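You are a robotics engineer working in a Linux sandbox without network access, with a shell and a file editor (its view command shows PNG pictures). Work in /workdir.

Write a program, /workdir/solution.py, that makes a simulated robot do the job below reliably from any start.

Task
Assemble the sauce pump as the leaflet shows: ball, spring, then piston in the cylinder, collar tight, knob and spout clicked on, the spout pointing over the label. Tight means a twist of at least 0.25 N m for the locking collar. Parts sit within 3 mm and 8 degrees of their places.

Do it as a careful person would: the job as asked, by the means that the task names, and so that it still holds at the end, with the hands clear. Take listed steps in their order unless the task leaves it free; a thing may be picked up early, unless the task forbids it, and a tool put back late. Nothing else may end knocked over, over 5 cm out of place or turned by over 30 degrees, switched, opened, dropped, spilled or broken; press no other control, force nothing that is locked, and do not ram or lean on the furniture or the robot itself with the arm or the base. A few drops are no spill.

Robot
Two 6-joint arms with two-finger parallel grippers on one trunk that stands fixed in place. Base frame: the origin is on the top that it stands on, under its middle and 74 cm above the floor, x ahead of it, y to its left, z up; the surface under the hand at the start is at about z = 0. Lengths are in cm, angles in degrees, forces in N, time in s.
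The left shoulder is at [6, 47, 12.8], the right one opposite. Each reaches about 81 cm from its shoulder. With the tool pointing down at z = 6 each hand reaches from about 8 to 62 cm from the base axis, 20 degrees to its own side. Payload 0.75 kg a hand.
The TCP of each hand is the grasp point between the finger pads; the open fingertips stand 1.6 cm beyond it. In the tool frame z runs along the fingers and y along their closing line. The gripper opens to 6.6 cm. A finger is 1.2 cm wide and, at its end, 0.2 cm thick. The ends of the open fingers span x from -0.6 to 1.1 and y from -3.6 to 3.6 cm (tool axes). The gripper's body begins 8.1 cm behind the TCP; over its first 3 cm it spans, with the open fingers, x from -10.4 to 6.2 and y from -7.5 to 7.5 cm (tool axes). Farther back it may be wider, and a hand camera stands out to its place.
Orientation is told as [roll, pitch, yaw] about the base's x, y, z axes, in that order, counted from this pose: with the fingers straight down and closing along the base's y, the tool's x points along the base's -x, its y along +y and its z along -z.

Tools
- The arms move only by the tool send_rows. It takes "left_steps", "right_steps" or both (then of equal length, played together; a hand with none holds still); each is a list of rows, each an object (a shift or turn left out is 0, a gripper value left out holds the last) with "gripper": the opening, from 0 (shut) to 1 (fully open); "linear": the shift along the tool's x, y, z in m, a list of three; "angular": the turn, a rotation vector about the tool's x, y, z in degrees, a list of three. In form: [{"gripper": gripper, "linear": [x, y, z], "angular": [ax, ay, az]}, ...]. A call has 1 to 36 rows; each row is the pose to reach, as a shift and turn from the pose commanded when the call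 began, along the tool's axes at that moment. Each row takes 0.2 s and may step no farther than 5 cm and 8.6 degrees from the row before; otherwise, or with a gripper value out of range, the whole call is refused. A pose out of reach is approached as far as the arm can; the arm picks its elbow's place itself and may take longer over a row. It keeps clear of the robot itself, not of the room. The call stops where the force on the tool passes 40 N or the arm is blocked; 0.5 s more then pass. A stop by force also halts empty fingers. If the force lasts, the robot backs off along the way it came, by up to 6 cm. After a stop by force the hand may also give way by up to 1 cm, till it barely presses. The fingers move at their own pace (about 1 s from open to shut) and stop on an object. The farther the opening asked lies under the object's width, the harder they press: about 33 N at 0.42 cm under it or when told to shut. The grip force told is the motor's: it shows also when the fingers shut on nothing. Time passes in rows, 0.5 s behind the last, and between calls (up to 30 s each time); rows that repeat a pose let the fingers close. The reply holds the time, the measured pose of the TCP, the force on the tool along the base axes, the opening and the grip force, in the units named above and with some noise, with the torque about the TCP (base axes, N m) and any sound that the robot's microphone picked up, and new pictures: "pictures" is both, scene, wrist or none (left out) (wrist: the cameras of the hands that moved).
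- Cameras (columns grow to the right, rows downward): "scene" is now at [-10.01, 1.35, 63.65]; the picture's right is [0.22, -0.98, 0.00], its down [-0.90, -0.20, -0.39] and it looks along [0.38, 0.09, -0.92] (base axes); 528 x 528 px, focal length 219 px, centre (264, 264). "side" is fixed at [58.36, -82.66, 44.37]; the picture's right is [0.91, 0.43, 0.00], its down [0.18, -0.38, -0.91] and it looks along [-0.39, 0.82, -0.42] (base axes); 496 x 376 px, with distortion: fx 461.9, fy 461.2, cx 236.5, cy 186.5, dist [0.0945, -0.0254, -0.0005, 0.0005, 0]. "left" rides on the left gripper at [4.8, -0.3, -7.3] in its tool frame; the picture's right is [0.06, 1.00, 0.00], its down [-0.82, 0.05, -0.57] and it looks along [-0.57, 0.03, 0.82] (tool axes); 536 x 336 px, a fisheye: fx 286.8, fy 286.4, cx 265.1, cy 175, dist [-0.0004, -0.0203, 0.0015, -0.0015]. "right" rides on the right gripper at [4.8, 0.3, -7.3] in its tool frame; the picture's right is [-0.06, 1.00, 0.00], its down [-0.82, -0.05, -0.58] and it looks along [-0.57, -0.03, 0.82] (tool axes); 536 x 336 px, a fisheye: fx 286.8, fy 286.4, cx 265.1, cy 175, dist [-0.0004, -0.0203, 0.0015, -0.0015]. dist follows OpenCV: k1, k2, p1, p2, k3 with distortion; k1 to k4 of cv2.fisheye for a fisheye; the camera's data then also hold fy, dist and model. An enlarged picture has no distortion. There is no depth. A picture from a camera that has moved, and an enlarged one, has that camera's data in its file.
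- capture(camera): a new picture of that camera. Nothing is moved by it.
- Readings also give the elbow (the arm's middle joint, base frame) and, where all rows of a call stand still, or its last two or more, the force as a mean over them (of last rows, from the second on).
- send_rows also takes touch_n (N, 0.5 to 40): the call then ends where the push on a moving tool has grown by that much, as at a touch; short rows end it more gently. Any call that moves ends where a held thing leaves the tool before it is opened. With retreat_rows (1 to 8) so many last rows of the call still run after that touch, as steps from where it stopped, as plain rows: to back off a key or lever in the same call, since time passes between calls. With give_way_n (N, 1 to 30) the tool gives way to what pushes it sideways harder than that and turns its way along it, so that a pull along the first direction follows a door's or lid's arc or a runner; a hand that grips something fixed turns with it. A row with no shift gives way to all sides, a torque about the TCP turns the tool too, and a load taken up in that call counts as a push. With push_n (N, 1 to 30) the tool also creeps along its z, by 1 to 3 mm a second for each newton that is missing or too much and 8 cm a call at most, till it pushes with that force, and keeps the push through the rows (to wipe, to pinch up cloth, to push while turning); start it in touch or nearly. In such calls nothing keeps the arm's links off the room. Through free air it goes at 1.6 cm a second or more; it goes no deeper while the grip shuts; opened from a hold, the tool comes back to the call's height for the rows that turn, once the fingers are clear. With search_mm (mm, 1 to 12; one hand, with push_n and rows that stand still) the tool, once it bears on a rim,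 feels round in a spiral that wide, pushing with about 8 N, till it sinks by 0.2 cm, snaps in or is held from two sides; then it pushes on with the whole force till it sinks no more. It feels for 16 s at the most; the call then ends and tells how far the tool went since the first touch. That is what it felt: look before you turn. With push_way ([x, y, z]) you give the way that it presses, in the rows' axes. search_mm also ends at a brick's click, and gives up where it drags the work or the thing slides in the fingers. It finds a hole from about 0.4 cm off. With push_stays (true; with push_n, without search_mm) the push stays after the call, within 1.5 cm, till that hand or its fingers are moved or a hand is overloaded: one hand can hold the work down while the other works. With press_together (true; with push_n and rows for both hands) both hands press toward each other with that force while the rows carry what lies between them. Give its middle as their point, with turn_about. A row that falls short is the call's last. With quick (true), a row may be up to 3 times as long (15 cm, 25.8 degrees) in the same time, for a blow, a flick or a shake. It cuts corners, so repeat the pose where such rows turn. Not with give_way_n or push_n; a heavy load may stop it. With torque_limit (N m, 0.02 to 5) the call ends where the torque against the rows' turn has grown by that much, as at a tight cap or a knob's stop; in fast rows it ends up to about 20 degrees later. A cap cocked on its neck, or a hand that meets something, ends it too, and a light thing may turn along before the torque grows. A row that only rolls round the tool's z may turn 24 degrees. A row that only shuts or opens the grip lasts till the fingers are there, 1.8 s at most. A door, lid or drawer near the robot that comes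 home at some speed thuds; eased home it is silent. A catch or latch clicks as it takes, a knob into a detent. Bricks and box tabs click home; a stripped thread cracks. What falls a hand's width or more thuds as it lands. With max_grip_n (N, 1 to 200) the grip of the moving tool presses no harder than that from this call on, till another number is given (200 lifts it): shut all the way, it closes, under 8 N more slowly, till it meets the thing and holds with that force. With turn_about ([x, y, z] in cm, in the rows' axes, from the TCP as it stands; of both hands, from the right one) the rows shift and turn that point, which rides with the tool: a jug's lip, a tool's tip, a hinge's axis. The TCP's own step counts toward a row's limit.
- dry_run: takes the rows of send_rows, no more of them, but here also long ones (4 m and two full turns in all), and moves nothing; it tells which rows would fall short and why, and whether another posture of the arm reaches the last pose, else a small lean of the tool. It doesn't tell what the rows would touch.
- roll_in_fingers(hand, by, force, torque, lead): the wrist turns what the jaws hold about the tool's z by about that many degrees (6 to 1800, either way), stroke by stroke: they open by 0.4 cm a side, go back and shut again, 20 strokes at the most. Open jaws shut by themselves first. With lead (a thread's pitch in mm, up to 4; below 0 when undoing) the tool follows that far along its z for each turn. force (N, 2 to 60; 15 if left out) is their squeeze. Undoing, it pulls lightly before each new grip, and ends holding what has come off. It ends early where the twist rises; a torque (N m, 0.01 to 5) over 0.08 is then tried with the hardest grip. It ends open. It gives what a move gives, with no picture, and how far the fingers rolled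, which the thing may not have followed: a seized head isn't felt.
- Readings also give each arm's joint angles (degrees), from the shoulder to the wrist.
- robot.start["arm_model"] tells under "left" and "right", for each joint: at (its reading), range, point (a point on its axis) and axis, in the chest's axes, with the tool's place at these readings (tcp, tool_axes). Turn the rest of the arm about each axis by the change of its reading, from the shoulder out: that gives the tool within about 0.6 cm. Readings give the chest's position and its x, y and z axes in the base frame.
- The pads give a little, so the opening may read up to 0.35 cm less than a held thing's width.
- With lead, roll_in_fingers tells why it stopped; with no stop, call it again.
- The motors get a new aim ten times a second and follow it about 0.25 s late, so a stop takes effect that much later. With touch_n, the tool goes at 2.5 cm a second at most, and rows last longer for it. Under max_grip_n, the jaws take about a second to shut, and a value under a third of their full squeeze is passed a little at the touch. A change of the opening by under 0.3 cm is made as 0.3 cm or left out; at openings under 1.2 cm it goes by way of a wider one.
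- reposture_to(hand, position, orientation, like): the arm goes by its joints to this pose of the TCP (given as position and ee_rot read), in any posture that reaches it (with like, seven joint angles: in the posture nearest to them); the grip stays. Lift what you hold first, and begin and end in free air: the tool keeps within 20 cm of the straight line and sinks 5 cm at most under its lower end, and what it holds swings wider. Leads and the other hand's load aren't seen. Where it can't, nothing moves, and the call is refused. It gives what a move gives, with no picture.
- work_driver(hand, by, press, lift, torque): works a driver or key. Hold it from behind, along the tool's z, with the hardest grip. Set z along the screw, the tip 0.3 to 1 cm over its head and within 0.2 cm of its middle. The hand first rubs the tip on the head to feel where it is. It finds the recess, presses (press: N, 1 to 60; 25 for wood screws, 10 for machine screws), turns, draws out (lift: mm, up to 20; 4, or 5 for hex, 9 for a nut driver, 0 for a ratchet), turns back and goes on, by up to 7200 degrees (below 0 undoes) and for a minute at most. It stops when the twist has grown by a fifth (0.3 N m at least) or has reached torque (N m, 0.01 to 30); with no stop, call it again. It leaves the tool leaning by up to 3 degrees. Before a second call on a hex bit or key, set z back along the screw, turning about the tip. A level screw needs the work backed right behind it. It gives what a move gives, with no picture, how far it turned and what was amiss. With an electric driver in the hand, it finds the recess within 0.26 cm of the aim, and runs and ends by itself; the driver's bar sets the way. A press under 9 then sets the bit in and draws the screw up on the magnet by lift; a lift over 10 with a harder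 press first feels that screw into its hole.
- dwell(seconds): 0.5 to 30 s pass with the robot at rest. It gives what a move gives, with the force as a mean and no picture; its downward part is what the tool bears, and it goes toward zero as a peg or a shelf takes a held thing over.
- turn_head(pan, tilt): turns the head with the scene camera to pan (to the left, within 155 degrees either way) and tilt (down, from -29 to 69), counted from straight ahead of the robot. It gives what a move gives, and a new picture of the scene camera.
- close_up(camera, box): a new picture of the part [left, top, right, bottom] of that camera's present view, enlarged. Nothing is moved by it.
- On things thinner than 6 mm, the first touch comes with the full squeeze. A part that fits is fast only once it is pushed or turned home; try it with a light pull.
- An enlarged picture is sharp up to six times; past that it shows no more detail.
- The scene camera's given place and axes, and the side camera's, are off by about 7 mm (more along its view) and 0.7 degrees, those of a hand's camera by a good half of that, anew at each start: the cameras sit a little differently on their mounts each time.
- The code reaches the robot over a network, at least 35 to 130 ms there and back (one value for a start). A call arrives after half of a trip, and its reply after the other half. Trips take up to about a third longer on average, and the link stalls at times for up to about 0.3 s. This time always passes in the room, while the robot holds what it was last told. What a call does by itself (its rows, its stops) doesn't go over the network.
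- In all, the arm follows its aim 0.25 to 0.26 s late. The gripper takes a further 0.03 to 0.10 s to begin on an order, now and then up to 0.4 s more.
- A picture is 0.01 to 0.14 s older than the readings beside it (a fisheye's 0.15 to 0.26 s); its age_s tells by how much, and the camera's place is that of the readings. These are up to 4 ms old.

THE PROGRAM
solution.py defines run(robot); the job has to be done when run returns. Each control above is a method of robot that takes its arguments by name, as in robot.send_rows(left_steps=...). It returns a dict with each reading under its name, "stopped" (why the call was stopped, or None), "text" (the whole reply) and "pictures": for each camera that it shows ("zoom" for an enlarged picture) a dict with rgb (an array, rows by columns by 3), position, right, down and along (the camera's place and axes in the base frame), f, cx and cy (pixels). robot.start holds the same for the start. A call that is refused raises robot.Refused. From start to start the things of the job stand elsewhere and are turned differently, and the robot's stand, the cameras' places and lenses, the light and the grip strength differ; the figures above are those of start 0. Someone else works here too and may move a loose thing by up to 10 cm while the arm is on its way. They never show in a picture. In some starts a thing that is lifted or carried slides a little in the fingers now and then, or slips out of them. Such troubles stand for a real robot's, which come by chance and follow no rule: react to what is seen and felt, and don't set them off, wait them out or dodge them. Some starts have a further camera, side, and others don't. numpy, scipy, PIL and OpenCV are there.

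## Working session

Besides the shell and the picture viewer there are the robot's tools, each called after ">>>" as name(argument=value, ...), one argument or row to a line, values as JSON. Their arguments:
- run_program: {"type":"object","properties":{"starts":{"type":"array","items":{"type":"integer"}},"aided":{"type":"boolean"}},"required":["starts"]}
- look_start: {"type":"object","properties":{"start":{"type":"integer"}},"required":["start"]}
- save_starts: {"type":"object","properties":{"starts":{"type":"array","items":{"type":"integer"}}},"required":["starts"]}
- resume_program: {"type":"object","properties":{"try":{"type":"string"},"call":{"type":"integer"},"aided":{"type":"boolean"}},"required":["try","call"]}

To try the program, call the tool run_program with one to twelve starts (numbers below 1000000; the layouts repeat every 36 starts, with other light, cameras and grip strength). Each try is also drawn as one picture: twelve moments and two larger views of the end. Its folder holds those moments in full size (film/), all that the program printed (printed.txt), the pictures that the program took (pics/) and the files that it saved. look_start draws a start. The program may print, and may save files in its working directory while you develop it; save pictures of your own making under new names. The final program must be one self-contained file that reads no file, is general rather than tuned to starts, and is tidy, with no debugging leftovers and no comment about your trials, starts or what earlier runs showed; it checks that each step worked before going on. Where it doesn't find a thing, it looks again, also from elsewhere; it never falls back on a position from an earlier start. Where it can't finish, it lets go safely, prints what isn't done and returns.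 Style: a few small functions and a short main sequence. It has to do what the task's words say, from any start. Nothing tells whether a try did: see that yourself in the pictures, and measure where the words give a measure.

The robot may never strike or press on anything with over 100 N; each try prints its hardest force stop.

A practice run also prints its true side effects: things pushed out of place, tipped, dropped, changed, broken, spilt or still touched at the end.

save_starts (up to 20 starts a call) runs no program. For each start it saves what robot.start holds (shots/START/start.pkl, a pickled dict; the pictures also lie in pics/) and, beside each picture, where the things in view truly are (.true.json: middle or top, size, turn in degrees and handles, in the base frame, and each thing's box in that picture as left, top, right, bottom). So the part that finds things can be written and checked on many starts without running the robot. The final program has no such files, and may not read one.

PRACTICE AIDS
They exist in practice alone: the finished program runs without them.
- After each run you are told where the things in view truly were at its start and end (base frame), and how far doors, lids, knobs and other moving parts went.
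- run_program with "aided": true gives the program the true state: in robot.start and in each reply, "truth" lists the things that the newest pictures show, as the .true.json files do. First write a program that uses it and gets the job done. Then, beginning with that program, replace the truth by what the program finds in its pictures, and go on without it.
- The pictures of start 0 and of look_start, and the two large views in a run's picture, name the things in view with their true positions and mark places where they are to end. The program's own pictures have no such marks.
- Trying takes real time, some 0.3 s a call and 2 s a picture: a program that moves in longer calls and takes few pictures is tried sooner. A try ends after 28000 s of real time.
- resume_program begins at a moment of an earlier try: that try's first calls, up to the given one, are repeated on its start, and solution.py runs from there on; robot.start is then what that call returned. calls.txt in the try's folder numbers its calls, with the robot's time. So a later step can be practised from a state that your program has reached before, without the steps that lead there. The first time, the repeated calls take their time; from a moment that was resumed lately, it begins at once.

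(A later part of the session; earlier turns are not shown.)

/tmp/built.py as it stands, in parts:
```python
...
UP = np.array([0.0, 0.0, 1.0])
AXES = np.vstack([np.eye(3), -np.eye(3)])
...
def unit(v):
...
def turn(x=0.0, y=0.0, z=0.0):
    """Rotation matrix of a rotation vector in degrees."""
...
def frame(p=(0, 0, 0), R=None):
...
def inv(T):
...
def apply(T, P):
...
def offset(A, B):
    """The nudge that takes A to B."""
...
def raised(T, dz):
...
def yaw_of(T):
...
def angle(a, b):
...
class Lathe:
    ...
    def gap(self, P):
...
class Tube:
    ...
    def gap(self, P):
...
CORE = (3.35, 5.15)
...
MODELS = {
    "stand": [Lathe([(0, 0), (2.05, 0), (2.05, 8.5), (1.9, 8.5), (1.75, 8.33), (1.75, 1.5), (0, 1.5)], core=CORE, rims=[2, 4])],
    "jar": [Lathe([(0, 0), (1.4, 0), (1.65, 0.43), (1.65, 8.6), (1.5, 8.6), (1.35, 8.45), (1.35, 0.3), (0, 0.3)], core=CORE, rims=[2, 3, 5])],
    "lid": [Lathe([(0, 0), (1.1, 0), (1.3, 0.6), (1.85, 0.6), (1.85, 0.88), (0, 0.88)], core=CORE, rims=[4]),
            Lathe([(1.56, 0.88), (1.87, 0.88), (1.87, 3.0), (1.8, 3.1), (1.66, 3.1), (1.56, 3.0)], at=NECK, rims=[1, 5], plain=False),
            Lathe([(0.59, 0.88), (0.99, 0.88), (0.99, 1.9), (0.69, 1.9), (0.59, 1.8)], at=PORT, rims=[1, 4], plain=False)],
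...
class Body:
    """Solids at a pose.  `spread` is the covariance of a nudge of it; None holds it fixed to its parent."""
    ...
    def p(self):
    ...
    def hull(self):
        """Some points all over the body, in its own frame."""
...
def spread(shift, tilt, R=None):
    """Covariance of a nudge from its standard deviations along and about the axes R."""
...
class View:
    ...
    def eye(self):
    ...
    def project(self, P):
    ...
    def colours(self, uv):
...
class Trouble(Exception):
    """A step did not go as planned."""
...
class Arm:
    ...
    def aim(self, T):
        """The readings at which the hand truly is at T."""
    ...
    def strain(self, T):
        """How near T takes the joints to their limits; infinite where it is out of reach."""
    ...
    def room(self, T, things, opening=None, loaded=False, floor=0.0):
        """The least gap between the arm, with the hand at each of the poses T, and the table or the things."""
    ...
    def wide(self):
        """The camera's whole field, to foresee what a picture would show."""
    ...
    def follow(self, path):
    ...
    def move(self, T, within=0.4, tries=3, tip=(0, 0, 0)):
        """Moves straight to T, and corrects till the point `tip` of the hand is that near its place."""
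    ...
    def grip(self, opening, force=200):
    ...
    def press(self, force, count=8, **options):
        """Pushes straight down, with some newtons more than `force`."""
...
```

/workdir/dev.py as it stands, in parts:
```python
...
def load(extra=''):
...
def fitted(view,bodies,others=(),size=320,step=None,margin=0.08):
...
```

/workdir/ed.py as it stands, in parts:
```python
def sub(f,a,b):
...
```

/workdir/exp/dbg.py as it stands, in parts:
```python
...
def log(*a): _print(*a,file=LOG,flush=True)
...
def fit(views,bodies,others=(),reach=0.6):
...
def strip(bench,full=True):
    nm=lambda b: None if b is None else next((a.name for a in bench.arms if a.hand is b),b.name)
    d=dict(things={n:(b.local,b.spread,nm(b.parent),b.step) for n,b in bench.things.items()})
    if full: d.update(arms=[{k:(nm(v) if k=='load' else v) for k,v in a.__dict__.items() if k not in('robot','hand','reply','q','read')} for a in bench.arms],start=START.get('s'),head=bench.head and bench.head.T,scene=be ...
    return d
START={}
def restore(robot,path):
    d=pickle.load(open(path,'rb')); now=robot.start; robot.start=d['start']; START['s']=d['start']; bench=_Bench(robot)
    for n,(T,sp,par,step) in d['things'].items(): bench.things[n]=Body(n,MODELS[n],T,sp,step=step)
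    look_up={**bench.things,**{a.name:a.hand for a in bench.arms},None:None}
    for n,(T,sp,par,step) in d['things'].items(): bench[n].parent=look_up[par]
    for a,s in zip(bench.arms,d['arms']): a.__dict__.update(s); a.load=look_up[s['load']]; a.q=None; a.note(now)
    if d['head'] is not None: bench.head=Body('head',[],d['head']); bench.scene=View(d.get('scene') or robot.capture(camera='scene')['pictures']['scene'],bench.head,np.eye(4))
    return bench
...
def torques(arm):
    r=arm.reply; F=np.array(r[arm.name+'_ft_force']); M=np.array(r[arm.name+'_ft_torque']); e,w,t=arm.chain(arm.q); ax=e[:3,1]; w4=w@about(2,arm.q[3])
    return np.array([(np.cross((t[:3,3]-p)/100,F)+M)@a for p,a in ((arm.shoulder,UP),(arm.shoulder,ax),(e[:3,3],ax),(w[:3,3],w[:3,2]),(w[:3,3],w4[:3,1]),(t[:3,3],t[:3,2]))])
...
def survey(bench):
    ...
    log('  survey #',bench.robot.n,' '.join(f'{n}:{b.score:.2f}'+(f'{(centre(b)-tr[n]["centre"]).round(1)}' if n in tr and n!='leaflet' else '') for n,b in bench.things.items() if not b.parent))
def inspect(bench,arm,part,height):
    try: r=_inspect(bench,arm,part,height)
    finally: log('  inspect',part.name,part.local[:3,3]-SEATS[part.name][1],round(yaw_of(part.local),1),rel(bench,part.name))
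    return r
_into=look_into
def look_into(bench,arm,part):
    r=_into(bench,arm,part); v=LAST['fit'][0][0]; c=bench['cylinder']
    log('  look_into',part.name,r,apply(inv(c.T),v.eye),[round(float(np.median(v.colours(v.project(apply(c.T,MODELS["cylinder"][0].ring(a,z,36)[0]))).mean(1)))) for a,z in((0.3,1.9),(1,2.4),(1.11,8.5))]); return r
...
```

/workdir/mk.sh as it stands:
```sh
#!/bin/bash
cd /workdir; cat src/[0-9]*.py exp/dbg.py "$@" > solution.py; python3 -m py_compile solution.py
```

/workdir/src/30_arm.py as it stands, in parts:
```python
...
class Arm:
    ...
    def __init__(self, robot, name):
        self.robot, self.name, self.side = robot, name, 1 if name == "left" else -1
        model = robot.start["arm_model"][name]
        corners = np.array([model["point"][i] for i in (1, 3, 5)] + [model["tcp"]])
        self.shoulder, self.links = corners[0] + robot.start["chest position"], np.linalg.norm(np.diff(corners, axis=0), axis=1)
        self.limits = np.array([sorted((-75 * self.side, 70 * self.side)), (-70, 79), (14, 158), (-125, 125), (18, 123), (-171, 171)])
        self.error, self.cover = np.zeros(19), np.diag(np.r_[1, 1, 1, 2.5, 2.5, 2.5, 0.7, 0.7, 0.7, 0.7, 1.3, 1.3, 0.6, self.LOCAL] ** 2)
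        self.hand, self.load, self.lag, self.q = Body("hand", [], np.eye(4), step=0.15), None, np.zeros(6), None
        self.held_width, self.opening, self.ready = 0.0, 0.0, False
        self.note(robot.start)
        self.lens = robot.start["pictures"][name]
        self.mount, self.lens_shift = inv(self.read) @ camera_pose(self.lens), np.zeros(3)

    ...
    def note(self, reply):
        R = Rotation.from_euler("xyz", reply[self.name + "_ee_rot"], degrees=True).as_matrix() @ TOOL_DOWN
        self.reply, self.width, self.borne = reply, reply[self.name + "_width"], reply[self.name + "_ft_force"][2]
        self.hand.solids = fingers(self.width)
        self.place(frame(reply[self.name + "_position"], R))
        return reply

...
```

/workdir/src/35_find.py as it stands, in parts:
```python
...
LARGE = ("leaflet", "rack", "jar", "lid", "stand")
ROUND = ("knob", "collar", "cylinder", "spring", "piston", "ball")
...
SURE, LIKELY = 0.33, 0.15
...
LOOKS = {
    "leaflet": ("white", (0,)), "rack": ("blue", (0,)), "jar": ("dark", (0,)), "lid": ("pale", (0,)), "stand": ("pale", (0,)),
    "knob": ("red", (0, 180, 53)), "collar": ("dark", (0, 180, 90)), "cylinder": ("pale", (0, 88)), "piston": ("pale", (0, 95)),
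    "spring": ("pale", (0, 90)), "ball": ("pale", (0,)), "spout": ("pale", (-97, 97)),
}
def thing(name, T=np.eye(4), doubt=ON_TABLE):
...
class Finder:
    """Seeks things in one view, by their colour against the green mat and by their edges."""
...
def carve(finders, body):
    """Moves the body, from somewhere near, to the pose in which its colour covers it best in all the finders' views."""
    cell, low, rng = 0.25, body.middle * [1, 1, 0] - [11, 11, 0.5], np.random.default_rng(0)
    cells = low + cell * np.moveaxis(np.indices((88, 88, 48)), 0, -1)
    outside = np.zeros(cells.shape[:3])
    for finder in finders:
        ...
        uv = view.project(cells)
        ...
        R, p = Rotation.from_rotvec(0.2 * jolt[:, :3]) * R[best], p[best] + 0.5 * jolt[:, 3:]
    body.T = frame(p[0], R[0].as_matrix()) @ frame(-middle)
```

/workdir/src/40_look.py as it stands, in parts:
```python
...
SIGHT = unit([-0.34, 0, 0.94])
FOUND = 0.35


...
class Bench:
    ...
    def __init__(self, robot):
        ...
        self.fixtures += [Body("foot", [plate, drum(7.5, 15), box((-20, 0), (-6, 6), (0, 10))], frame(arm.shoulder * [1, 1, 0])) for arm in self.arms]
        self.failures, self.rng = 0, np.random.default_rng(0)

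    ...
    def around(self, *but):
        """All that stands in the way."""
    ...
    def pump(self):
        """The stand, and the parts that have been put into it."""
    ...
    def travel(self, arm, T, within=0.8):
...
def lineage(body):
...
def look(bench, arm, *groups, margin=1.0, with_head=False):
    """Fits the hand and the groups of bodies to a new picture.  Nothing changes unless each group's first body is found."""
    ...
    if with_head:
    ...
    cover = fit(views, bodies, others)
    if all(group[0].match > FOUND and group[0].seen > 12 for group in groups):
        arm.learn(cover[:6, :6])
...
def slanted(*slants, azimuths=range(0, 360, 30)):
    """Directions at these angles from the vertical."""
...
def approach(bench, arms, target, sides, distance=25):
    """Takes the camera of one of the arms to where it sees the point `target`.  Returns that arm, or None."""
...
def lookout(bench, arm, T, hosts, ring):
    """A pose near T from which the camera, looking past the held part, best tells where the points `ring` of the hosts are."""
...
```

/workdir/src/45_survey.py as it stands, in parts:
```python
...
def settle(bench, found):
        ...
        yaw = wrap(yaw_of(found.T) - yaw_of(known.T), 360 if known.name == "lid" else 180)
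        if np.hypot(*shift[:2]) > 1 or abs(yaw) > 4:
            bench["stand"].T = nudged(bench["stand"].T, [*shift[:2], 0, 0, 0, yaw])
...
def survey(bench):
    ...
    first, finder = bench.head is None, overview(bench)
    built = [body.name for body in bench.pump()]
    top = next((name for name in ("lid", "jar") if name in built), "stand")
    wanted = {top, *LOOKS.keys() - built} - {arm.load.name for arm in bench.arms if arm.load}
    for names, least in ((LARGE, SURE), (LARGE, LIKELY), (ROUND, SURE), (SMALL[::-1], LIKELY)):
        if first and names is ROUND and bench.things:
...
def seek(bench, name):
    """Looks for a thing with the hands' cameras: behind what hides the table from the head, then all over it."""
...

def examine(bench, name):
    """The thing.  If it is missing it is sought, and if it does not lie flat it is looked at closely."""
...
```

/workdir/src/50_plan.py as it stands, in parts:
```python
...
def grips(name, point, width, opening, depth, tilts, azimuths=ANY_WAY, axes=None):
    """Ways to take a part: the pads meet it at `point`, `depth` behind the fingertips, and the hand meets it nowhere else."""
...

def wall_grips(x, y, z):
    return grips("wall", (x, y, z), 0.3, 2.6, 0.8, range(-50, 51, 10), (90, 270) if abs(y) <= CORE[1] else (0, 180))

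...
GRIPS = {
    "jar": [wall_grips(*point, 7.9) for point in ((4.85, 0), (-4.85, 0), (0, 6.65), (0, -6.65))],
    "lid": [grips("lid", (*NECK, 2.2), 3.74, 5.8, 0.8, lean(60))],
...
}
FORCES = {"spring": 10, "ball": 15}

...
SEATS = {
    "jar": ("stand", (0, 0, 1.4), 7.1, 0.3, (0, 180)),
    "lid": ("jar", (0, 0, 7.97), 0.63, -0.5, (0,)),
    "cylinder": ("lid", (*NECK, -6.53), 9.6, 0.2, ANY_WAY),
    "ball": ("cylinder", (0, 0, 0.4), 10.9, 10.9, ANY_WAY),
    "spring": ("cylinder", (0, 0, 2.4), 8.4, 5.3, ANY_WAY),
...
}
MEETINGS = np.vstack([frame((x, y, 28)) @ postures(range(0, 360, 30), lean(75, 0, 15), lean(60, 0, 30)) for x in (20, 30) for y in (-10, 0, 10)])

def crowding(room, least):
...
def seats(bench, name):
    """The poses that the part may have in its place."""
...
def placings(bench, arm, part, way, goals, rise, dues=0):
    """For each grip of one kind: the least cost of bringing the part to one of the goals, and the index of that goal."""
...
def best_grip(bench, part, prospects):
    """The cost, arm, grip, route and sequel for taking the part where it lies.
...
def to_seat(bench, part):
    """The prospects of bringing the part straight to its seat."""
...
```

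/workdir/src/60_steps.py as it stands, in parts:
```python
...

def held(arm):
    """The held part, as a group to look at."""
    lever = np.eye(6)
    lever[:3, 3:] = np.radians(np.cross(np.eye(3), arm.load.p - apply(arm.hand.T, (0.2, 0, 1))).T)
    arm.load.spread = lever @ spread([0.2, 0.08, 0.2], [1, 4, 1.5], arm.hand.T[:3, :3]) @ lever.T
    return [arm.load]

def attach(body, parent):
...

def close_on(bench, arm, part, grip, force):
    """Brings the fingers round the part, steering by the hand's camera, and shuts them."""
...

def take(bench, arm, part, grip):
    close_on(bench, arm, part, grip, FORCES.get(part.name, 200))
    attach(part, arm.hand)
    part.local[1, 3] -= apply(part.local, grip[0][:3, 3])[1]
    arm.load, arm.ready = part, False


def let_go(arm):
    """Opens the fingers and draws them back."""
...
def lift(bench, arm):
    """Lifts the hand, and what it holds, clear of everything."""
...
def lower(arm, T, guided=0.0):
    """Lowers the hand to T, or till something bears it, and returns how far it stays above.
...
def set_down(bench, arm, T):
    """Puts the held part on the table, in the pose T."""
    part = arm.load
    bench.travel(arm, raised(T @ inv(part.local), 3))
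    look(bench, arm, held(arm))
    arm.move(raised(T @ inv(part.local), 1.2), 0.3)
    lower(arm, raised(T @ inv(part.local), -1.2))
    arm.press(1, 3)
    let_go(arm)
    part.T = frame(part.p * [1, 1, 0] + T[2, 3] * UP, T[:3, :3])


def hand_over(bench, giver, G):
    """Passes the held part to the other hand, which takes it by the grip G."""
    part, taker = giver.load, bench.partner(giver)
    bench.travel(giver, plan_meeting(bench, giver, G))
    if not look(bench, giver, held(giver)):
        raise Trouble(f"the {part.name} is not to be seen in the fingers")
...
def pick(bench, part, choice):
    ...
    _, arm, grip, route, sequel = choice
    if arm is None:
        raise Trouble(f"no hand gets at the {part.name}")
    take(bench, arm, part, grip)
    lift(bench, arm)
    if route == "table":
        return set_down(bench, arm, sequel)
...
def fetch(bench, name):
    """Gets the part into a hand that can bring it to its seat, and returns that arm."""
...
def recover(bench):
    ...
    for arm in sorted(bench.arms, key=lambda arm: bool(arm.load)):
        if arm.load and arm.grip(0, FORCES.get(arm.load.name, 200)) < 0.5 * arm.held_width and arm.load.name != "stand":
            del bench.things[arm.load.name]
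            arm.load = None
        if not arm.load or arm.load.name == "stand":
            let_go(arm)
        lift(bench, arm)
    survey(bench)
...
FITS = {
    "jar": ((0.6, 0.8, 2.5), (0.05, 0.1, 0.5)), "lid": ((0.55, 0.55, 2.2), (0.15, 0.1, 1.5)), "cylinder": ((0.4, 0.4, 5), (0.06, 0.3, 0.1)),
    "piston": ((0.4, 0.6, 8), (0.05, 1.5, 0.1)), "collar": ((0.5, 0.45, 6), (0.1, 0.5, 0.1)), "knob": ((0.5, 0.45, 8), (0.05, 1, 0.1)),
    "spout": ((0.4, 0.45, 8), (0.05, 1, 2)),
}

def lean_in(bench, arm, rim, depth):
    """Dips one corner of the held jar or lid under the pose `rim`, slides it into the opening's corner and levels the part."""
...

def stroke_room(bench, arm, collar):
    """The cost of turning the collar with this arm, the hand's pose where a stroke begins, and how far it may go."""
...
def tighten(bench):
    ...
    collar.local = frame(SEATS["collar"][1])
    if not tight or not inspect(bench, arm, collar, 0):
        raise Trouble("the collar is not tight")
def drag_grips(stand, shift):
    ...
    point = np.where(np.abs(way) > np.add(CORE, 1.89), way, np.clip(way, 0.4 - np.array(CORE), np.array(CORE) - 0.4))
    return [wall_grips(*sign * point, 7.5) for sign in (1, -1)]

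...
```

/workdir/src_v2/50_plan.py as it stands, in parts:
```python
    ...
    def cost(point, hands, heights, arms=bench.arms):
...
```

```bash
cd /workdir && grep -h "look_into" runs/*/log.txt | grep -v "look[0-9]" | head -50; cat ed.py; python3 mstat.py 034 036 2>&1 | tail -40
```

```text
    #107 r look_into.move rows1 miss[-0.01 -0.08 -0.03  0.09  0.03  0.  ] p[23.86 11.12 18.71] F[-1.9, -6.8, -1.2] w3.15
  look_into ball True 0.82 68 [ 0.   -0.01  0.05]
  look_into ball True 0.82 68 [ 0.01 -0.01  0.05]
  look_into ball True 0.79 68 [-0.    0.    0.02]
    #93 l look_into.move rows1 miss[ 0.2  -0.08 -0.22  0.45  0.08 -0.18] p[25.38 12.46 19.14] F[8.9, -9.0, 2.0] w5.78
    #94 l look_into.move rows1 miss[ 0.04 -0.1  -0.2   0.29  0.23 -0.15] p[25.22 12.44 19.16] F[11.4, -10.9, 3.0] w5.78
    #96 l look_into.move rows1 miss[-0.11 -0.05 -0.03 -0.01  0.01 -0.08] p[25.43 12.63 19.19] F[7.6, -11.8, 2.2] w5.78
    #97 l look_into.move rows1 miss[ 0.09  0.    0.05 -0.28 -0.09  0.32] p[25.63 12.68 19.27] F[6.8, -10.0, 0.9] w5.78
  look_into spring False 0.32 74 [ 0.01 -0.01 -0.07]
    #151 r look_into.move rows1 miss[ 0.1   0.1  -0.65 -0.6   0.38  0.17] p[23.65 11.09 18.41] F[7.1, 20.6, 4.3] w3.76
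    #152 r look_into.move rows1 miss[ 0.18 -0.08 -0.6  -0.47 -0.05 -0.28] p[23.73 10.91 18.46] F[10.6, 24.5, 4.8] w3.76
    #154 r look_into.move rows1 miss[ 0.07 -0.04 -0.02 -0.03  0.1  -0.04] p[23.64 10.84 18.42] F[10.6, 23.8, 4.8] w3.76
  look_into spring False 0.44 74 [ 0.    0.   -0.03]
    #189 l look_into.move rows1 miss[ 0.13 -0.08 -0.49  0.33  0.38 -0.06] p[25.25 12.49 18.55] F[10.0, -11.0, 2.5] w5.78
    #190 l look_into.move rows1 miss[ 0.06 -0.   -0.17  0.1   0.18  0.04] p[25.18 12.57 18.87] F[6.6, -6.8, -1.5] w5.78
  look_into spring False 0.46 74 [0.01 0.   0.01]
    #227 l look_into.move rows1 miss[ 0.09 -0.09 -0.01 -0.2   0.05 -0.08] p[25.18 12.83 19.06] F[-0.1, 1.8, 3.2] w5.78
    #228 l look_into.move rows1 miss[ 0.04 -0.07 -0.1   0.02  0.07 -0.14] p[25.13 12.85 18.97] F[6.9, -7.6, 3.9] w5.78
    #230 l look_into.move rows1 miss[-0.06 -0.15 -0.    0.06 -0.07 -0.  ] p[25.05 12.83 18.97] F[6.2, -8.5, 1.7] w5.78
    #231 l look_into.move rows1 miss[-0.06  0.01 -0.18  0.31  0.22 -0.13] p[25.05 12.99 18.8 ] F[7.9, -10.6, 2.1] w5.78
    #233 l look_into.move rows1 miss[ 0.2   0.07  0.05 -0.27  0.06  0.46] p[25.27 13.08 18.84] F[-4.9, 4.9, -3.2] w5.78
    #234 l look_into.move rows1 miss[ 0.09  0.02  0.02 -0.04 -0.27 -0.03] p[25.17 13.03 18.82] F[-1.1, 2.7, 0.8] w5.78
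  look_into spring False 0.44 74 [ 0.   -0.    0.02]
    #277 l look_into.move rows1 miss[ 0.14 -0.04 -0.08 -0.29  0.07 -0.17] p[24.78 13.22 18.86] F[6.8, -8.7, 3.3] w5.78
    #278 l look_into.move rows1 miss[ 0.01 -0.11 -0.14  0.12  0.13  0.44] p[24.64 13.15 18.8 ] F[6.1, -6.6, 0.1] w5.78
    #280 l look_into.move rows1 miss[ 0.04 -0.13 -0.1   0.09  0.07 -0.03] p[24.77 13.35 18.75] F[7.2, -9.7, 0.5] w5.78
    #281 l look_into.move rows1 miss[ 0.02  0.04 -0.14  0.15  0.14 -0.06] p[24.75 13.52 18.71] F[6.4, -11.1, 0.0] w5.78
  look_into spring False 0.46 74 [ 0.01 -0.    0.02]
    #327 l look_into.move rows1 miss[ 0.17  0.05 -0.01  0.01  0.1  -0.14] p[24.84 13.33 19.09] F[0.8, -0.8, 4.9] w5.78
    #328 l look_into.move rows1 miss[-0.02 -0.04 -0.07  0.22  0.05 -0.17] p[24.66 13.24 19.03] F[5.0, -4.8, 0.7] w5.78
    #330 l look_into.move rows1 miss[-0.01 -0.08  0.    0.01  0.01 -0.  ] p[24.68 13.28 19.03] F[2.6, -5.3, 0.2] w5.78
    #332 l look_into.move rows1 miss[ 0.06 -0.01  0.02 -0.06 -0.06  0.03] p[24.77 13.34 19.03] F[3.2, -6.3, -0.8] w5.78
  look_into spring False 0.44 74 [ 0.01 -0.    0.02]
    #376 l look_into.move rows1 miss[ 0.07 -0.09 -0.18  0.02 -0.04  0.  ] p[24.71 13.17 19.  ] F[7.1, -8.7, 2.8] w5.78
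    #377 l look_into.move rows1 miss[ 0.05 -0.1  -0.23  0.02 -0.03  0.01] p[24.69 13.16 18.95] F[5.2, -6.7, -0.9] w5.78
    #379 l look_into.move rows1 miss[ 0.01 -0.16  0.    0.02 -0.01 -0.1 ] p[24.81 13.25 18.97] F[6.8, -10.0, 0.5] w5.78
    #380 l look_into.move rows1 miss[ 0.02  0.11 -0.04  0.08  0.05 -0.13] p[24.81 13.52 18.93] F[7.5, -11.1, 2.2] w5.78
  look_into spring False 0.46 74 [ 0.01 -0.    0.03]
    #10 l look_into.move rows1 miss[ 0.12 -0.07 -0.21  0.23  0.2  -0.09] p[25.46 12.21 19.14] F[11.1, -11.0, 1.4] w5.78
    #11 l look_into.move rows1 miss[-0.02 -0.07 -0.08  0.01  0.01 -0.09] p[25.32 12.22 19.27] F[9.9, -10.4, 0.7] w5.78
    #13 l look_into.move rows1 miss[-0.05 -0.09  0.07 -0.14 -0.16 -0.03] p[25.28 12.25 19.4 ] F[6.5, -10.0, 1.0] w5.78
    #14 l look_into.move rows1 miss[-0.04  0.08  0.07 -0.   -0.01 -0.  ] p[25.29 12.42 19.41] F[8.1, -11.5, 1.8] w5.78
    #16 l look_into.move rows1 miss[ 0.03  0.13 -0.   -0.12  0.05 -0.07] p[25.36 12.46 19.47] F[-5.7, 5.4, -2.0] w5.78
    #17 l look_into.move rows1 miss[ 0.14 -0.08  0.03 -0.17 -0.07  0.06] p[25.47 12.26 19.5 ] F[-7.5, 9.7, -4.3] w5.78
  look_into ball False [-0.12 -0.08 25.42] [16, 61, 79]
  look_into ball True [ 0.39  0.07 24.87] [128, 31, 101]
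    #62 l look_into.move rows1 miss[ 0.07 -0.11 -0.2  -0.03  0.1  -0.09] p[25.46 12.13 18.94] F[2.8, -1.0, 3.8] w5.78
    #63 l look_into.move rows1 miss[-0.03 -0.04 -0.2   0.38  0.37 -0.07] p[25.37 12.2  18.95] F[4.4, -4.5, -3.5] w5.78
    #65 l look_into.move rows1 miss[-0.05 -0.16  0.12 -0.18 -0.07  0.06] p[25.32 12.21 19.08] F[8.2, -11.3, 0.0] w5.78
    #66 l look_into.move rows1 miss[ 0.03  0.1   0.05 -0.03  0.08 -0.  ] p[25.39 12.47 19.  ] F[9.4, -12.3, 2.7] w5.78
def sub(f,a,b):
    f='/workdir/'+f; s=open(f).read(); assert s.count(a)==1,(f,a,s.count(a)); open(f,'w').write(s.replace(a,b))
cylinder inspect 6 [0.66 0.67 0.68 0.72] bad []
cylinder inspect+ 6 [0.68 0.68 0.7  0.72] bad []
cylinder look_into 15 [0.68 0.68 0.69 0.71] bad []
hand close_on+ 10 [0.71 0.71 0.75 0.82] bad []
jar close_on 35 [0.31 0.43 0.49 0.62] bad [0.14, 0.19]
jar close_on+ 5 [0.64 0.64 0.64 0.68] bad []
jar insert 53 [0.3  0.34 0.46 0.57] bad [0.42, 0.48, 0.54, 0.59]
jar insert+ 34 [0.29 0.31 0.47 0.58] bad [0.48, 0.48, 0.53, 0.58]
jar inspect 12 [0.47 0.49 0.51 0.73] bad [0.13, 0.27]
jar inspect+ 13 [0.34 0.39 0.42 0.48] bad []
knob close_on 13 [0.14 0.56 0.86 0.87] bad []
knob insert 6 [0.79 0.8  0.81 0.86] bad []
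knob insert+ 6 [0.79 0.8  0.8  0.86] bad []
knob inspect 6 [0.81 0.81 0.82 0.86] bad []
lid close_on 39 [0.11 0.7  0.72 0.77] bad [0.36, 0.37, 0.4, 0.41]
lid close_on+ 20 [0.69 0.74 0.76 0.82] bad []
lid insert 32 [0.68 0.69 0.72 0.77] bad [0.3, 0.32, 0.32, 0.35]
lid insert+ 93 [0.27 0.64 0.72 0.81] bad [0.28, 0.29, 0.33, 0.35]
lid inspect 21 [0.68 0.73 0.75 0.78] bad [0.35]
lid inspect+ 36 [0.66 0.71 0.76 0.82] bad []
piston close_on 14 [0.75 0.76 0.78 0.82] bad []
piston insert 18 [0.5  0.6  0.65 0.72] bad []
piston insert+ 18 [0.48 0.49 0.59 0.7 ] bad []
piston inspect 6 [0.76 0.76 0.77 0.79] bad []
piston inspect+ 6 [0.53 0.54 0.57 0.63] bad []
rack close_on+ 18 [0.21 0.35 0.46 0.77] bad []
spout close_on 34 [0.2  0.35 0.45 0.64] bad [0.15, 0.17, 0.21, 0.35]
spout hand_over 5 [0.65 0.66 0.67 0.68] bad []
spout insert 5 [0.6  0.6  0.61 0.65] bad []
spout insert+ 5 [0.53 0.56 0.62 0.7 ] bad [0.22, 0.27, 0.34, 0.48]
spout inspect 6 [0.66 0.66 0.66 0.71] bad []
spout set_down 5 [0.54 0.55 0.58 0.68] bad []
spring close_on 14 [0.48 0.51 0.53 0.57] bad []
spring insert 8 [0.39 0.4  0.42 0.46] bad [0.48]
spring insert+ 8 [0.4  0.41 0.44 0.46] bad [0.43]
stand close_on 11 [0.24 0.44 0.66 0.82] bad []
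stand close_on+ 10 [0.82 0.86 0.91 0.96] bad []
stand insert 33 [0.17 0.49 0.7  0.85] bad []
stand insert+ 70 [0.04 0.11 0.36 0.64] bad []
stand inspect+ 41 [0.43 0.52 0.55 0.74] bad []
```

```bash
cd /workdir && grep -H "^  look_into" runs/03[3-9]*/log.txt | cut -c1-150
```

```text
runs/033_start6/log.txt:  look_into ball False [-0.12 -0.08 25.42] [16, 61, 79]
runs/033_start6/log.txt:  look_into ball True [ 0.39  0.07 24.87] [128, 31, 101]
runs/033_start6/log.txt:  look_into spring False [ 0.03  0.03 24.93] [127, 30, 102]
runs/033_start6/log.txt:  look_into spring True [ 0.37 -0.22 25.15] [95, 91, 97]
runs/034_start1/log.txt:  look_into ball True [-0.    0.1  25.34] [105, 26, 75]
runs/034_start1/log.txt:  look_into spring True [ 0.1   0.21 25.34] [78, 71, 72]
runs/034_start3/log.txt:  look_into ball True [ 0.05  0.37 24.64] [128, 47, 88]
runs/034_start3/log.txt:  look_into spring True [-0.07 -0.13 24.73] [80, 76, 80]
runs/034_start4/log.txt:  look_into ball True [ 0.24 -0.38 25.17] [129, 34, 96]
runs/034_start4/log.txt:  look_into spring True [-0.09  0.1  25.41] [85, 74, 82]
runs/034_start5/log.txt:  look_into ball True [-0.26  0.12 25.19] [91, 56, 65]
runs/034_start5/log.txt:  look_into spring True [-0.38 -0.03 25.11] [72, 65, 63]
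runs/034_start7/log.txt:  look_into ball True [-0.36  0.05 24.7 ] [126, 48, 90]
runs/034_start7/log.txt:  look_into spring True [ 0.21  0.07 24.68] [112, 84, 86]
runs/034_start8/log.txt:  look_into ball True [ 0.08 -0.07 24.85] [115, 28, 71]
runs/034_start8/log.txt:  look_into spring True [ 0.03 -0.01 24.85] [73, 83, 84]
```

```bash
cd /workdir && cp -r src /tmp/src_bak9 && cat > /tmp/e.py <<'EOF'
from ed import sub
# --- looks
sub('src/40_look.py','FOUND = 0.35\n','FOUND = {"lid": 0.5, "knob": 0.5, "cylinder": 0.45, "collar": 0.45, "piston": 0.42, "ball": 0.25}\n')
sub('src/40_look.py','group[0].match > FOUND and','group[0].match > FOUND.get(group[0].name, 0.35) and')
sub('src/40_look.py','''        self.failures, self.rng = 0, np.random.default_rng(0)''','''        self.fitted, self.failures, self.rng = ["stand"], 0, np.random.default_rng(0)''')
# --- survey
sub('src/45_survey.py','''        if np.hypot(*shift[:2]) > 1 or abs(yaw) > 4:''','''        if found.score > SURE and np.hypot(*shift[:2]) < 12 and (np.hypot(*shift[:2]) > 1 or abs(yaw) > 4):''')
sub('src/45_survey.py','''    built = [body.name for body in bench.pump()]
    top = next((name for name in ("lid", "jar") if name in built), "stand")
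    wanted = {top, *LOOKS.keys() - built} - {arm.load.name for arm in bench.arms if arm.load}
''','''    top = bench.fitted[:3][-1]
    wanted = {top, *LOOKS.keys() - [body.name for body in bench.pump()]} - {arm.load.name for arm in bench.arms if arm.load}
''')
s=open('src/45_survey.py').read(); s=s[:s.index('def examine(')]+'''def look_all_round(bench, part):
    """Finds the pose of a thing that may lean or hang on another, by pictures from above and from four sides."""
    finders, others, fits = [], bench.around(part), []
    for sides in (slanted(0, 15), *[slanted(35, 45, azimuths=range(a - 30, a + 31, 15)) for a in range(0, 360, 90)]):
        arm = approach(bench, bench.arms, part.middle, sides)
        if arm:
            view = arm.view(part.middle + 11 * AXES)
            view.mount = Body("hand", arm.hand.solids, arm.hand.T, arm.doubt())
            finders.append(Finder(view, [*others, view.mount]))
    if len(finders) < 2:
        return
    views, mounts = [finder.view for finder in finders], [finder.view.mount.T for finder in finders]
    for T, bonus in ((part.T, 0.05), (carve(finders, part), 0)):
        body = thing(part.name, T)
        for view, mount in zip(views, mounts):
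            view.mount.T = mount
        for tilt in (10, 6, 4):
            body.spread = spread(0.3, tilt)
            fit(views, [body], others)
        fits.append((body.match + bonus, body.T))
    T = max(fits, key=lambda pair: pair[0])[1]
    lowest = apply(T, part.hull())[:, 2].min()
    part.T, part.spread = raised(T, -lowest * (lowest < 0.5)), spread(0.3, 3)


def examine(bench, name):
    """The thing.  If it is missing it is sought, and if it may not lie flat it is looked at closely."""
    if name not in bench.things:
        survey(bench)
    if name not in bench.things:
        seek(bench, name)
    part = bench[name]
    touches = min(other.gap(apply(part.T, part.hull())).min() for other in bench.around(part)) < 0.5
    if part.parent is None and (part.spread[3, 3] > 1 or name == "spout" and (touches or bench.failures)):
        look_all_round(bench, part)
    return part
'''
open('src/45_survey.py','w').write(s)
sub('src/35_find.py','''    """Moves the body, from somewhere near, to the pose in which its colour covers it best in all the finders' views."""''','''    """The pose, somewhere near the body's own, in which its colour covers it best in all the finders' views."""''')
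sub('src/35_find.py','''    body.T = frame(p[0], R[0].as_matrix()) @ frame(-middle)''','''    return frame(p[0], R[0].as_matrix()) @ frame(-middle)''')
# --- plan
sub('src/50_plan.py','''def wall_grips(x, y, z):
    return grips("wall", (x, y, z), 0.3, 2.6, 0.8, range(-50, 51, 10),''','''def wall_grips(x, y, z, depth):
    return grips("wall", (x, y, z), 0.3, 2.6, depth, range(-50, 51, 10),''')
sub('src/50_plan.py','wall_grips(*point, 7.9)','wall_grips(*point, 7.0, 1.2)')
sub('src/60_steps.py','wall_grips(*sign * point, 7.5)','wall_grips(*sign * point, 7.5, 0.8)')
sub('src/50_plan.py','"jar": ("stand", (0, 0, 1.4), 7.1, 0.3, (0, 180))','"jar": ("stand", (0, 0, 1.4), 7.1, 1.6, (0, 180))')
sub('src/50_plan.py','FORCES = {"spring": 10, "ball": 15}','FORCES = {"ball": 15}')
# --- steps
sub('src/60_steps.py','''def held(arm):
    """The held part, as a group to look at."""''','''def held(bench, arm):
    """The held part, as a group to look at.  It may have turned between the pads, and slid down."""''')
sub('src/60_steps.py','''    arm.load.spread = lever @ spread([0.2, 0.08, 0.2], [1, 4, 1.5], arm.hand.T[:3, :3]) @ lever.T
''','''    play = spread([0.2, 0.08, 0.2], [1.5, 4, 3], arm.hand.T[:3, :3]) + spread(0.3 * UP, 0)
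    arm.load.spread = (1 + bench.failures) * lever @ play @ lever.T
''')
s=open('src/60_steps.py').read().replace('held(arm)','held(bench, arm)').replace('held(giver)','held(bench, giver)')
a=s.index('def lean_in('); b=s.index('def stroke_room(')
s=s[:a]+'''def lean_in(bench, arm, rim):
    """Dips one corner of the held jar under the pose `rim`, slides it into the stand's corner and levels the jar."""
    paths, tip = [], arm.load.local[:3, 3]
    for way in itertools.product((1, -1), (1, -1), (0,)):
        corner = frame(np.multiply(way, [*CORE, 0]) + way)
        tipped = corner @ frame(R=turn(*np.cross(UP, 12 * unit(np.divide(way, [*CORE, 1]))))) @ inv(corner)
        steps = ((-0.5, 1, tipped), (-0.5, -0.9, tipped), (0.25, -0.9, tipped), (0.35, -0.9, np.eye(4)), (0, -1.5, np.eye(4)))
        paths.append(np.array([rim @ frame(np.multiply(shift, way) + height * UP) @ lean @ inv(arm.load.local) for shift, height, lean in steps]))
    above, dipped, *onward = min(paths, key=lambda path: np.max(arm.strain(path) + crowding(arm.room(path, bench.around()), -0.3)))
    arm.move(above, 0.12, 3, tip)
    lower(arm, dipped)
    for T in onward:
        arm.move(T, 0.12, 1, tip)


def rub_in(arm, T):
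    """Lowers the held lid toward T and circles with it on the jar's rim, so that it drops in."""
    pressed = raised(T, max(lower(arm, T) - 0.7, 0))
    arm.follow(arm.aim(np.array([frame(0.35 * turn(z=a)[:, 0]) @ pressed for a in range(0, 361, 30)] + [pressed])))


def sink(arm, T, guided):
    """Lowers the held part to T.  Where it catches on a rim, it feels round for its hole."""
    name = arm.load.name
    for searches in range(0 if name in ("jar", "lid", "ball") else 3, -1, -1):
        if lower(arm, T, guided) < (1.3 if name in LARGE else 0.4):
            return
        if searches:
            arm.press(3, 3, search_mm=4)
    raise Trouble(f"the {name} does not go in")


def insert(bench, arm):
    """Brings the held part into its seat, as far as the height at which it is let go."""
    part = arm.load
    host, _, entry, low, _ = SEATS[part.name]
    guide = bench["piston" if part.name == "collar" else host]
    cost, (k,) = placings(bench, arm, part, (inv(part.local)[None], arm.width, arm.width), raised(seats(bench, part.name), low), entry - low)
    if not np.isfinite(cost[0]):
        arm.ready = False
        raise Trouble(f"the {part.name} sits badly in the fingers")

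    def goal(height):
        seat = seats(bench, part.name)[k]
        if part.name == "collar":
            seat[:2, 3] = apply(guide.T, 7.8 * UP)[:2]
        return raised(seat, height) @ inv(part.local)

    ring = apply(goal(entry) @ part.local, (hull := part.hull())[hull[:, 2] < hull[:, 2].min() + 1])
    bench.travel(arm, lookout(bench, arm, goal(entry + 2.5), lineage(guide)[:2], ring))
    if not look(bench, arm, lineage(guide), held(bench, arm), with_head=True):
        arm.ready = bench.failures % 3 < 2
        raise Trouble(f"the {part.name} or the {guide.name} is not to be seen")
    arm.move(raised(goal(entry + 2.5), max(arm.hand.p[2] - goal(entry + 2.5)[2, 3], 0) / 2), 0.3)
    arm.move(goal(entry + 2.0), 0.2)
    lower(arm, goal(entry + 1.0))
    look(bench, arm, held(bench, arm) + lineage(guide), with_head=True)
    while arm.room(goal(low)[None], bench.around())[0] < 0 and low < entry - 0.3:
        low += 0.1
    if part.name == "jar":
        lean_in(bench, arm, goal(entry) @ part.local)
    else:
        arm.move(goal(entry + 0.6), 0.08, 3, part.local[:3, 3])
    if part.name == "lid":
        rub_in(arm, goal(low))
    sink(arm, goal(low), entry - low - 0.5)


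def set_straight(bench, arm):
    """Turns the held part, which stands in its seat already, as it belongs, without drawing it out."""
    part = arm.load
    seat = min(seats(bench, part.name), key=lambda T: np.linalg.norm(offset(T, part.T)[3:]))
    arm.move(raised(seat, max(part.p[2] - seat[2, 3], 0)) @ inv(part.local), 0.1, 3, part.local[:3, 3])
    sink(arm, raised(seat, SEATS[part.name][3]) @ inv(part.local), 2)


def click(arm):
    """Pushes the held part home, harder and harder till it is heard to snap."""
    for force in (4, 10, 16, 20, 24, 28):
        if "snap" in str(arm.press(force).get("heard")):
            break
    arm.press(1)


def inspect(bench, part, height):
    """Whether the part sits in its seat at that height; None if it is not to be seen there."""
    (sideways, upward, tilt), (play, wobble, twist) = FITS[part.name]
    place, verdict = np.add(SEATS[part.name][1], height * UP), None
    for sides, doubt in ((slanted(35, 45), 1), (slanted(15, 55, azimuths=range(15, 360, 60)), 6)):
        part.spread = doubt * spread([0.2, 0.2, 0.4], [3, 3, 3 if part.name in ROUND else 5])
        arm = approach(bench, bench.arms, part.middle, sides, 24)
        if arm and look(bench, arm, lineage(part), margin=1.5):
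            miss, slant, yaw, verdict = part.local[:3, 3] - place, angle(part.local[:3, 2], UP), yaw_of(part.local), False
            if np.hypot(*miss[:2]) < sideways and abs(miss[2]) < upward and slant < tilt and (part.name != "spout" or abs(yaw) < 5):
                part.local, part.spread = frame(place + miss * [0.7, 0.7, 0], turn(z=yaw)), spread([play, play, 0.02], [wobble, wobble, twist])
                return True
    part.spread = spread(0.3, 3)
    return verdict


def look_into(bench, part):
    """Whether the ball or spring is in the cylinder; None if not.  The bore's bottom is black, but for the ball in the middle and the spring round it."""
    cylinder = bench["cylinder"]
    rings = [MODELS["cylinder"][0].ring(r, z, 36)[0] for r, z in ((0.3, 1.9) if part.name == "ball" else (0.95, 2.4), (1.11, 8.5))]
    arm = approach(bench, bench.arms, apply(cylinder.T, 10.8 * UP), UP[None], 14)
    for _ in range(4 * bool(arm)):
        view = look(bench, arm, lineage(cylinder), margin=0.3)
        if view and np.hypot(*apply(inv(cylinder.T), view.eye)[:2]) < 0.6:
            bottom, wall = (np.median(view.colours(view.project(apply(cylinder.T, P))).mean(1)) for P in rings)
            if bottom > 0.7 * wall:
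                return True
        arm.move(frame((apply(cylinder.T, 24.8 * UP) - arm.wide().eye) * [1, 1, 0]) @ arm.hand.T, 0.1, 2)
    return None


def is_home(bench, part):
    return inspect(bench, part, RESTS_AT.get(part.name, 0)) if part.name in FITS else look_into(bench, part)


def put_in(bench, name):
    """Takes one part to its seat, and checks that it is there.  A part that was left there before is looked at first."""
    part = bench.things.get(name)
    if part in bench.pump():
        verdict = is_home(bench, part)
        if verdict:
            return bench.fitted.append(name)
        if verdict is None:
            del bench.things[name]
    if name in CLICKED and part in bench.pump() and over_seat(bench, part, 0.8) and angle(part.T[:3, 2], UP) < 15:
        _, arm, grip, *_ = best_grip(bench, part, to_seat(bench, part))
        take(bench, arm, part, grip)
        set_straight(bench, arm)
    else:
        arm = fetch(bench, name)
        insert(bench, arm)
    if name in CLICKED:
        click(arm)
    leave_in_seat(bench, arm.load)
    let_go(arm)
    if not is_home(bench, bench[name]):
        raise Trouble(f"the {name} does not sit right")
    bench.fitted.append(name)


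'''+s[b:]
open('src/60_steps.py','w').write(s)
sub('src/60_steps.py','''def close_on(bench, arm, part, grip, force):''','''def over_seat(bench, part, within):
    return part.name in SEATS and np.hypot(*(part.p - seats(bench, part.name)[0][:3, 3])[:2]) < within


def leave_in_seat(bench, part):
    """Takes it that the part has come to rest in its seat."""
    host, place, *_ = SEATS[part.name]
    attach(part, bench[host])
    part.local, part.spread = frame(place + RESTS_AT.get(part.name, 0) * UP, turn(z=yaw_of(part.local))), None


def close_on(bench, arm, part, grip, force):''')
sub('src/60_steps.py','''def take(bench, arm, part, grip):
''','''def take(bench, arm, part, grip):
    if arm is None:
        raise Trouble(f"no hand gets at the {part.name}")
''')
sub('src/60_steps.py','''    if arm is None:
        raise Trouble(f"no hand gets at the {part.name}")
    take(bench, arm, part, grip)
    lift(bench, arm)
''','''    take(bench, arm, part, grip)
    lift(bench, arm)
''')
sub('src/60_steps.py','''        if arm.load and arm.grip(0, FORCES.get(arm.load.name, 200)) < 0.5 * arm.held_width and arm.load.name != "stand":
            del bench.things[arm.load.name]
            arm.load = None
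        if not arm.load or arm.load.name == "stand":
            let_go(arm)
''','''        part = arm.load
        if part and (part.name == "stand" or part.parent is not arm.hand):
            let_go(arm)
        elif part and arm.grip(0, FORCES.get(part.name, 200)) < 0.5 * arm.held_width:
            if arm.ready and over_seat(bench, part, 2):
                leave_in_seat(bench, part)
            else:
                del bench.things[part.name]
            let_go(arm)
        elif not part:
            let_go(arm)
''')
sub('src/60_steps.py','''    if not tight or not inspect(bench, arm, collar, 0):''','''    if not tight or not inspect(bench, collar, 0):''')
sub('src/50_plan.py','''MEETINGS = np''','''RESTS_AT, CLICKED = {"collar": 0.8}, ("knob", "spout")
MEETINGS = np''')
sub('exp/dbg.py','''def inspect(bench,arm,part,height):
    try: r=_inspect(bench,arm,part,height)
    finally: log('  inspect',part.name,part.local''','''def inspect(bench,part,height):
    r='?'
    try: r=_inspect(bench,part,height)
    finally: log('  inspect',part.name,r,part.local''')
sub('exp/dbg.py','''def look_into(bench,arm,part):
    r=_into(bench,arm,part);''','''def look_into(bench,part):
    r=_into(bench,part);''')
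sub('exp/dbg.py','(1,2.4)','(0.95,2.4)')
sub('exp/dbg.py',"start=START.get('s'),","start=START.get('s'),fitted=list(bench.fitted),")
sub('exp/dbg.py',"    if d['head'] is not None:","    bench.fitted=d.get('fitted') or ['stand']+[n for n in SEATS if n in bench.things and bench[n].parent]\n    if d['head'] is not None:")
EOF
python3 /tmp/e.py 2>&1 || PYTHONPATH=/workdir python3 /tmp/e.py; sed -n '/^def recover/,/^# ---/p' src/60_steps.py
```

```text
def recover(bench):
    """After a failed step: frees the hands, but for a part that is ready for its seat, and looks over the table anew."""
    for arm in sorted(bench.arms, key=lambda arm: bool(arm.load)):
        part = arm.load
        if part and (part.name == "stand" or part.parent is not arm.hand):
            let_go(arm)
        elif part and arm.grip(0, FORCES.get(part.name, 200)) < 0.5 * arm.held_width:
            if arm.ready and over_seat(bench, part, 2):
                leave_in_seat(bench, part)
            else:
                del bench.things[part.name]
            let_go(arm)
        elif not part:
            let_go(arm)
        lift(bench, arm)
    survey(bench)
    for arm in bench.arms:
        if arm.load and not arm.ready:
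            poses, dues = free_places(bench, arm.load, [])
            cost, goal = placings(bench, arm, arm.load, (inv(arm.load.local)[None], arm.width, arm.opening), poses, 2, dues)
            if np.isfinite(cost[0]):
                set_down(bench, arm, poses[goal[0]])


# ---------------------------------------------------------------- the steps of the job
```

```bash
cd /workdir && grep -h "heard" runs/03[3-9]*/log.txt | sed 's/^ *! [0-9]* //' | cut -c1-220 | sed 's/[0-9.]\+/N/g' | sort | uniq -c | sort -rn | head -20
```

```text
     13 send_rows {'heard': 'snap'}
      2 send_rows {'heard': 'thud'}
```

```bash
cd /workdir && cat > /tmp/e.py <<'EOF'
from ed import sub
sub('src/30_arm.py','self.held_width, self.opening, self.ready = 0.0, 0.0, False','self.held_width, self.opening, self.ready, self.snapped = 0.0, 0.0, False, False')
sub('src/30_arm.py','''        self.reply, self.width, self.borne = reply, reply[self.name + "_width"], reply[self.name + "_ft_force"][2]
''','''        self.width, self.borne = reply[self.name + "_width"], reply[self.name + "_ft_force"][2]
        self.snapped |= "snap" in str(reply.get("heard"))
''')
sub('exp/dbg.py',"r=arm.reply; ","r=arm.robot.last; ")
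sub('src/60_steps.py','''        if part and (part.name == "stand" or part.parent is not arm.hand):
            let_go(arm)
        elif part and arm.grip(0, FORCES.get(part.name, 200)) < 0.5 * arm.held_width:
            if arm.ready and over_seat(bench, part, 2):
                leave_in_seat(bench, part)
            else:
                del bench.things[part.name]
            let_go(arm)
        elif not part:
            let_go(arm)
''','''        if part and part.name in SEATS and part.parent is arm.hand:
            lost = arm.grip(0, FORCES.get(part.name, 200)) < 0.5 * arm.held_width
            if arm.snapped or lost and arm.ready and over_seat(bench, part, 2):
                leave_in_seat(bench, part)
            elif lost:
                attach(bench.things.pop(part.name), None)
        if not (part and part.name in SEATS and part.parent is arm.hand):
            let_go(arm)
''')
sub('src/60_steps.py','''    arm.load, arm.ready = part, False
''','''    arm.load, arm.ready, arm.snapped = part, False, False
''')
sub('src/60_steps.py','''        if lower(arm, T, guided) < (1.3 if name in LARGE else 0.4):
''','''        if arm.snapped or lower(arm, T, guided) < (1.3 if name in LARGE else 0.4):
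''')
sub('src/60_steps.py','''def set_straight(bench, arm):
    """Turns the held part, which stands in its seat already, as it belongs, without drawing it out."""
    part = arm.load
    seat = min(seats(bench, part.name), key=lambda T: np.linalg.norm(offset(T, part.T)[3:]))
    arm.move(raised(seat, max(part.p[2] - seat[2, 3], 0)) @ inv(part.local), 0.1, 3, part.local[:3, 3])
    sink(arm, raised(seat, SEATS[part.name][3]) @ inv(part.local), 2)
''','''def set_straight(bench, part):
    """Takes hold of a part that stands askew or loose in its seat, and sets it right without drawing it out.  Returns the arm."""
    _, arm, grip, *_ = best_grip(bench, part, to_seat(bench, part))
    take(bench, arm, part, grip)
    seat, local = min(seats(bench, part.name), key=lambda T: np.linalg.norm(offset(T, part.T)[3:])), part.local
    height = max(part.p[2] - seat[2, 3], 0)
    leave_in_seat(bench, part)
    arm.move(raised(seat, height) @ inv(local), 0.1, 3, local[:3, 3])
    sink(arm, raised(seat, SEATS[part.name][3]) @ inv(local), 2)
    part.T = seat
    return arm
''')
sub('src/60_steps.py','''        if "snap" in str(arm.press(force).get("heard")):
            break
''','''        if not arm.snapped:
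            arm.press(force)
''')
sub('src/60_steps.py','''    return inspect(bench, part, RESTS_AT.get(part.name, 0)) if part.name in FITS else look_into(bench, part)
''','''    """Whether the part is in its place; None if it is not to be seen there."""
    verdict = inspect(bench, part, RESTS_AT.get(part.name, 0)) if part.name in FITS else look_into(bench, part)
    bench.fitted += [part.name] * bool(verdict)
    return verdict
''')
sub('src/60_steps.py','''            return bench.fitted.append(name)
''','''            return
''')
sub('src/60_steps.py','''        _, arm, grip, *_ = best_grip(bench, part, to_seat(bench, part))
        take(bench, arm, part, grip)
        set_straight(bench, arm)
    else:
        arm = fetch(bench, name)
        insert(bench, arm)
    if name in CLICKED:
        click(arm)
    leave_in_seat(bench, arm.load)
    let_go(arm)
''','''        arm = set_straight(bench, part)
    else:
        arm = fetch(bench, name)
        insert(bench, arm)
    leave_in_seat(bench, arm.load)
    if name in CLICKED:
        click(arm)
    let_go(arm)
''')
sub('src/60_steps.py','''        raise Trouble(f"the {name} does not sit right")
    bench.fitted.append(name)
''','''        raise Trouble(f"the {name} does not sit right")
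''')
EOF
PYTHONPATH=/workdir python3 /tmp/e.py; ./mk.sh; grep -n "\.reply" src/*.py exp/dbg.py; cat feas.py; cat sum.py
```

```text
from fake import *
def one(s):
    b=true_bench(s); t0=time.process_time(); sh,bl=plan_shift(b); p0=b['stand'].p.copy(); o=''
    if len(bl):
        lane=Body('lane',[Block(np.vstack([b['stand'].corners(),b['stand'].corners()+sh]))],np.eye(4))
        for p in bl:
            c,arm,g,route,seq=best_grip(b,p,to_table(b,p,avoid=[lane])); o+=f'[{p.name} {c:.0f}]'
            if arm: p.T=seq
    b['stand'].T=frame(sh)@b['stand'].T
    o=f'{s:2d} st{p0[:2].round()} shift{sh[:2].round()} {o} | '
    for n in SEATS:
        p=b[n]; x=''
        for k in range(3):
            c,arm,g,route,seq=plan(b,p)
            if arm is None: x+='STUCK'; break
            x+=f'{arm.name[0]}{c:.0f}w{g[1]:.0f}t{angle((p.T@g[0])[:3,2],-UP):.0f}{route[0]}>'
            if route=='hand':
                arm.load=p; old=p.local; p.local=inv(g[0])
                try: T=plan_meeting(b,arm,seq); x+=f'({arm.strain(T):.0f},{b.partner(arm).strain(T@p.local@seq):.0f})'
                except Trouble: x+='NOMEET'
                arm.load=None; p.local=old
            if route!='table': break
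            p.T=seq
        if k or c>10: o+=f'{n[:3]} {x} '
        p.parent=b[SEATS[n][0]]; p.T=seats(b,n)[0]
    return o+f'{time.process_time()-t0:.0f}s'
if __name__=='__main__':
    from multiprocessing import Pool
    print({n:[len(g[0]) for g in GRIPS[n]+SPARE_GRIPS.get(n,[])] for n in GRIPS})
    for o in Pool(2).imap(one,[int(a) for a in sys.argv[1:]] or range(36)): print(o,flush=True)
import sys,glob,re
for d in sorted(x for a in sys.argv[1:] for x in glob.glob(f'runs/{a}_start*')):
    L=open(d+'/log.txt').read().splitlines(); out=[]; step=[]
    for l in L:
        if l.startswith('Trouble: '): step.append(l[9:70])
        elif l.startswith('The ') and 'assembled' not in l: step.append(l[:18]+'..unseen')
        elif l.startswith('   !') and 'snap' not in l and 'torque grew' not in l and 'felt' not in l and 'search' not in l: step.append(l[4:90])
        elif 'search_mm' in l: step.append('search')
        elif l.startswith('  pick') and ' table ' in l: step.append('table')
        elif l.startswith('  shift') and '[0. 0. 0.]' not in l: step.append('drag')
        elif l.startswith('=='):
            if step: out.append(l.split()[1].replace('put_in_','')+': '+'; '.join(f'{s} x{step.count(s)}' if step.count(s)>1 else s for s in dict.fromkeys(step)))
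            step=[]; last=l
        elif l.startswith(('FINAL','Not done')) or re.match(r'\w*Error',l): out.append(l[:110] if l[0]=='N' else l)
    tw=[l.split('Mz')[1].split()[0] for l in L if ' roll {} ' in l and abs(float(l.split('moved[')[1].split(']')[0].split()[-1]))<4]
    print(d[5:],last.split('call')[1][:32],'tw',len(tw),tw[-2:]); [print('     ',o) for o in out if o!='FINAL']
```

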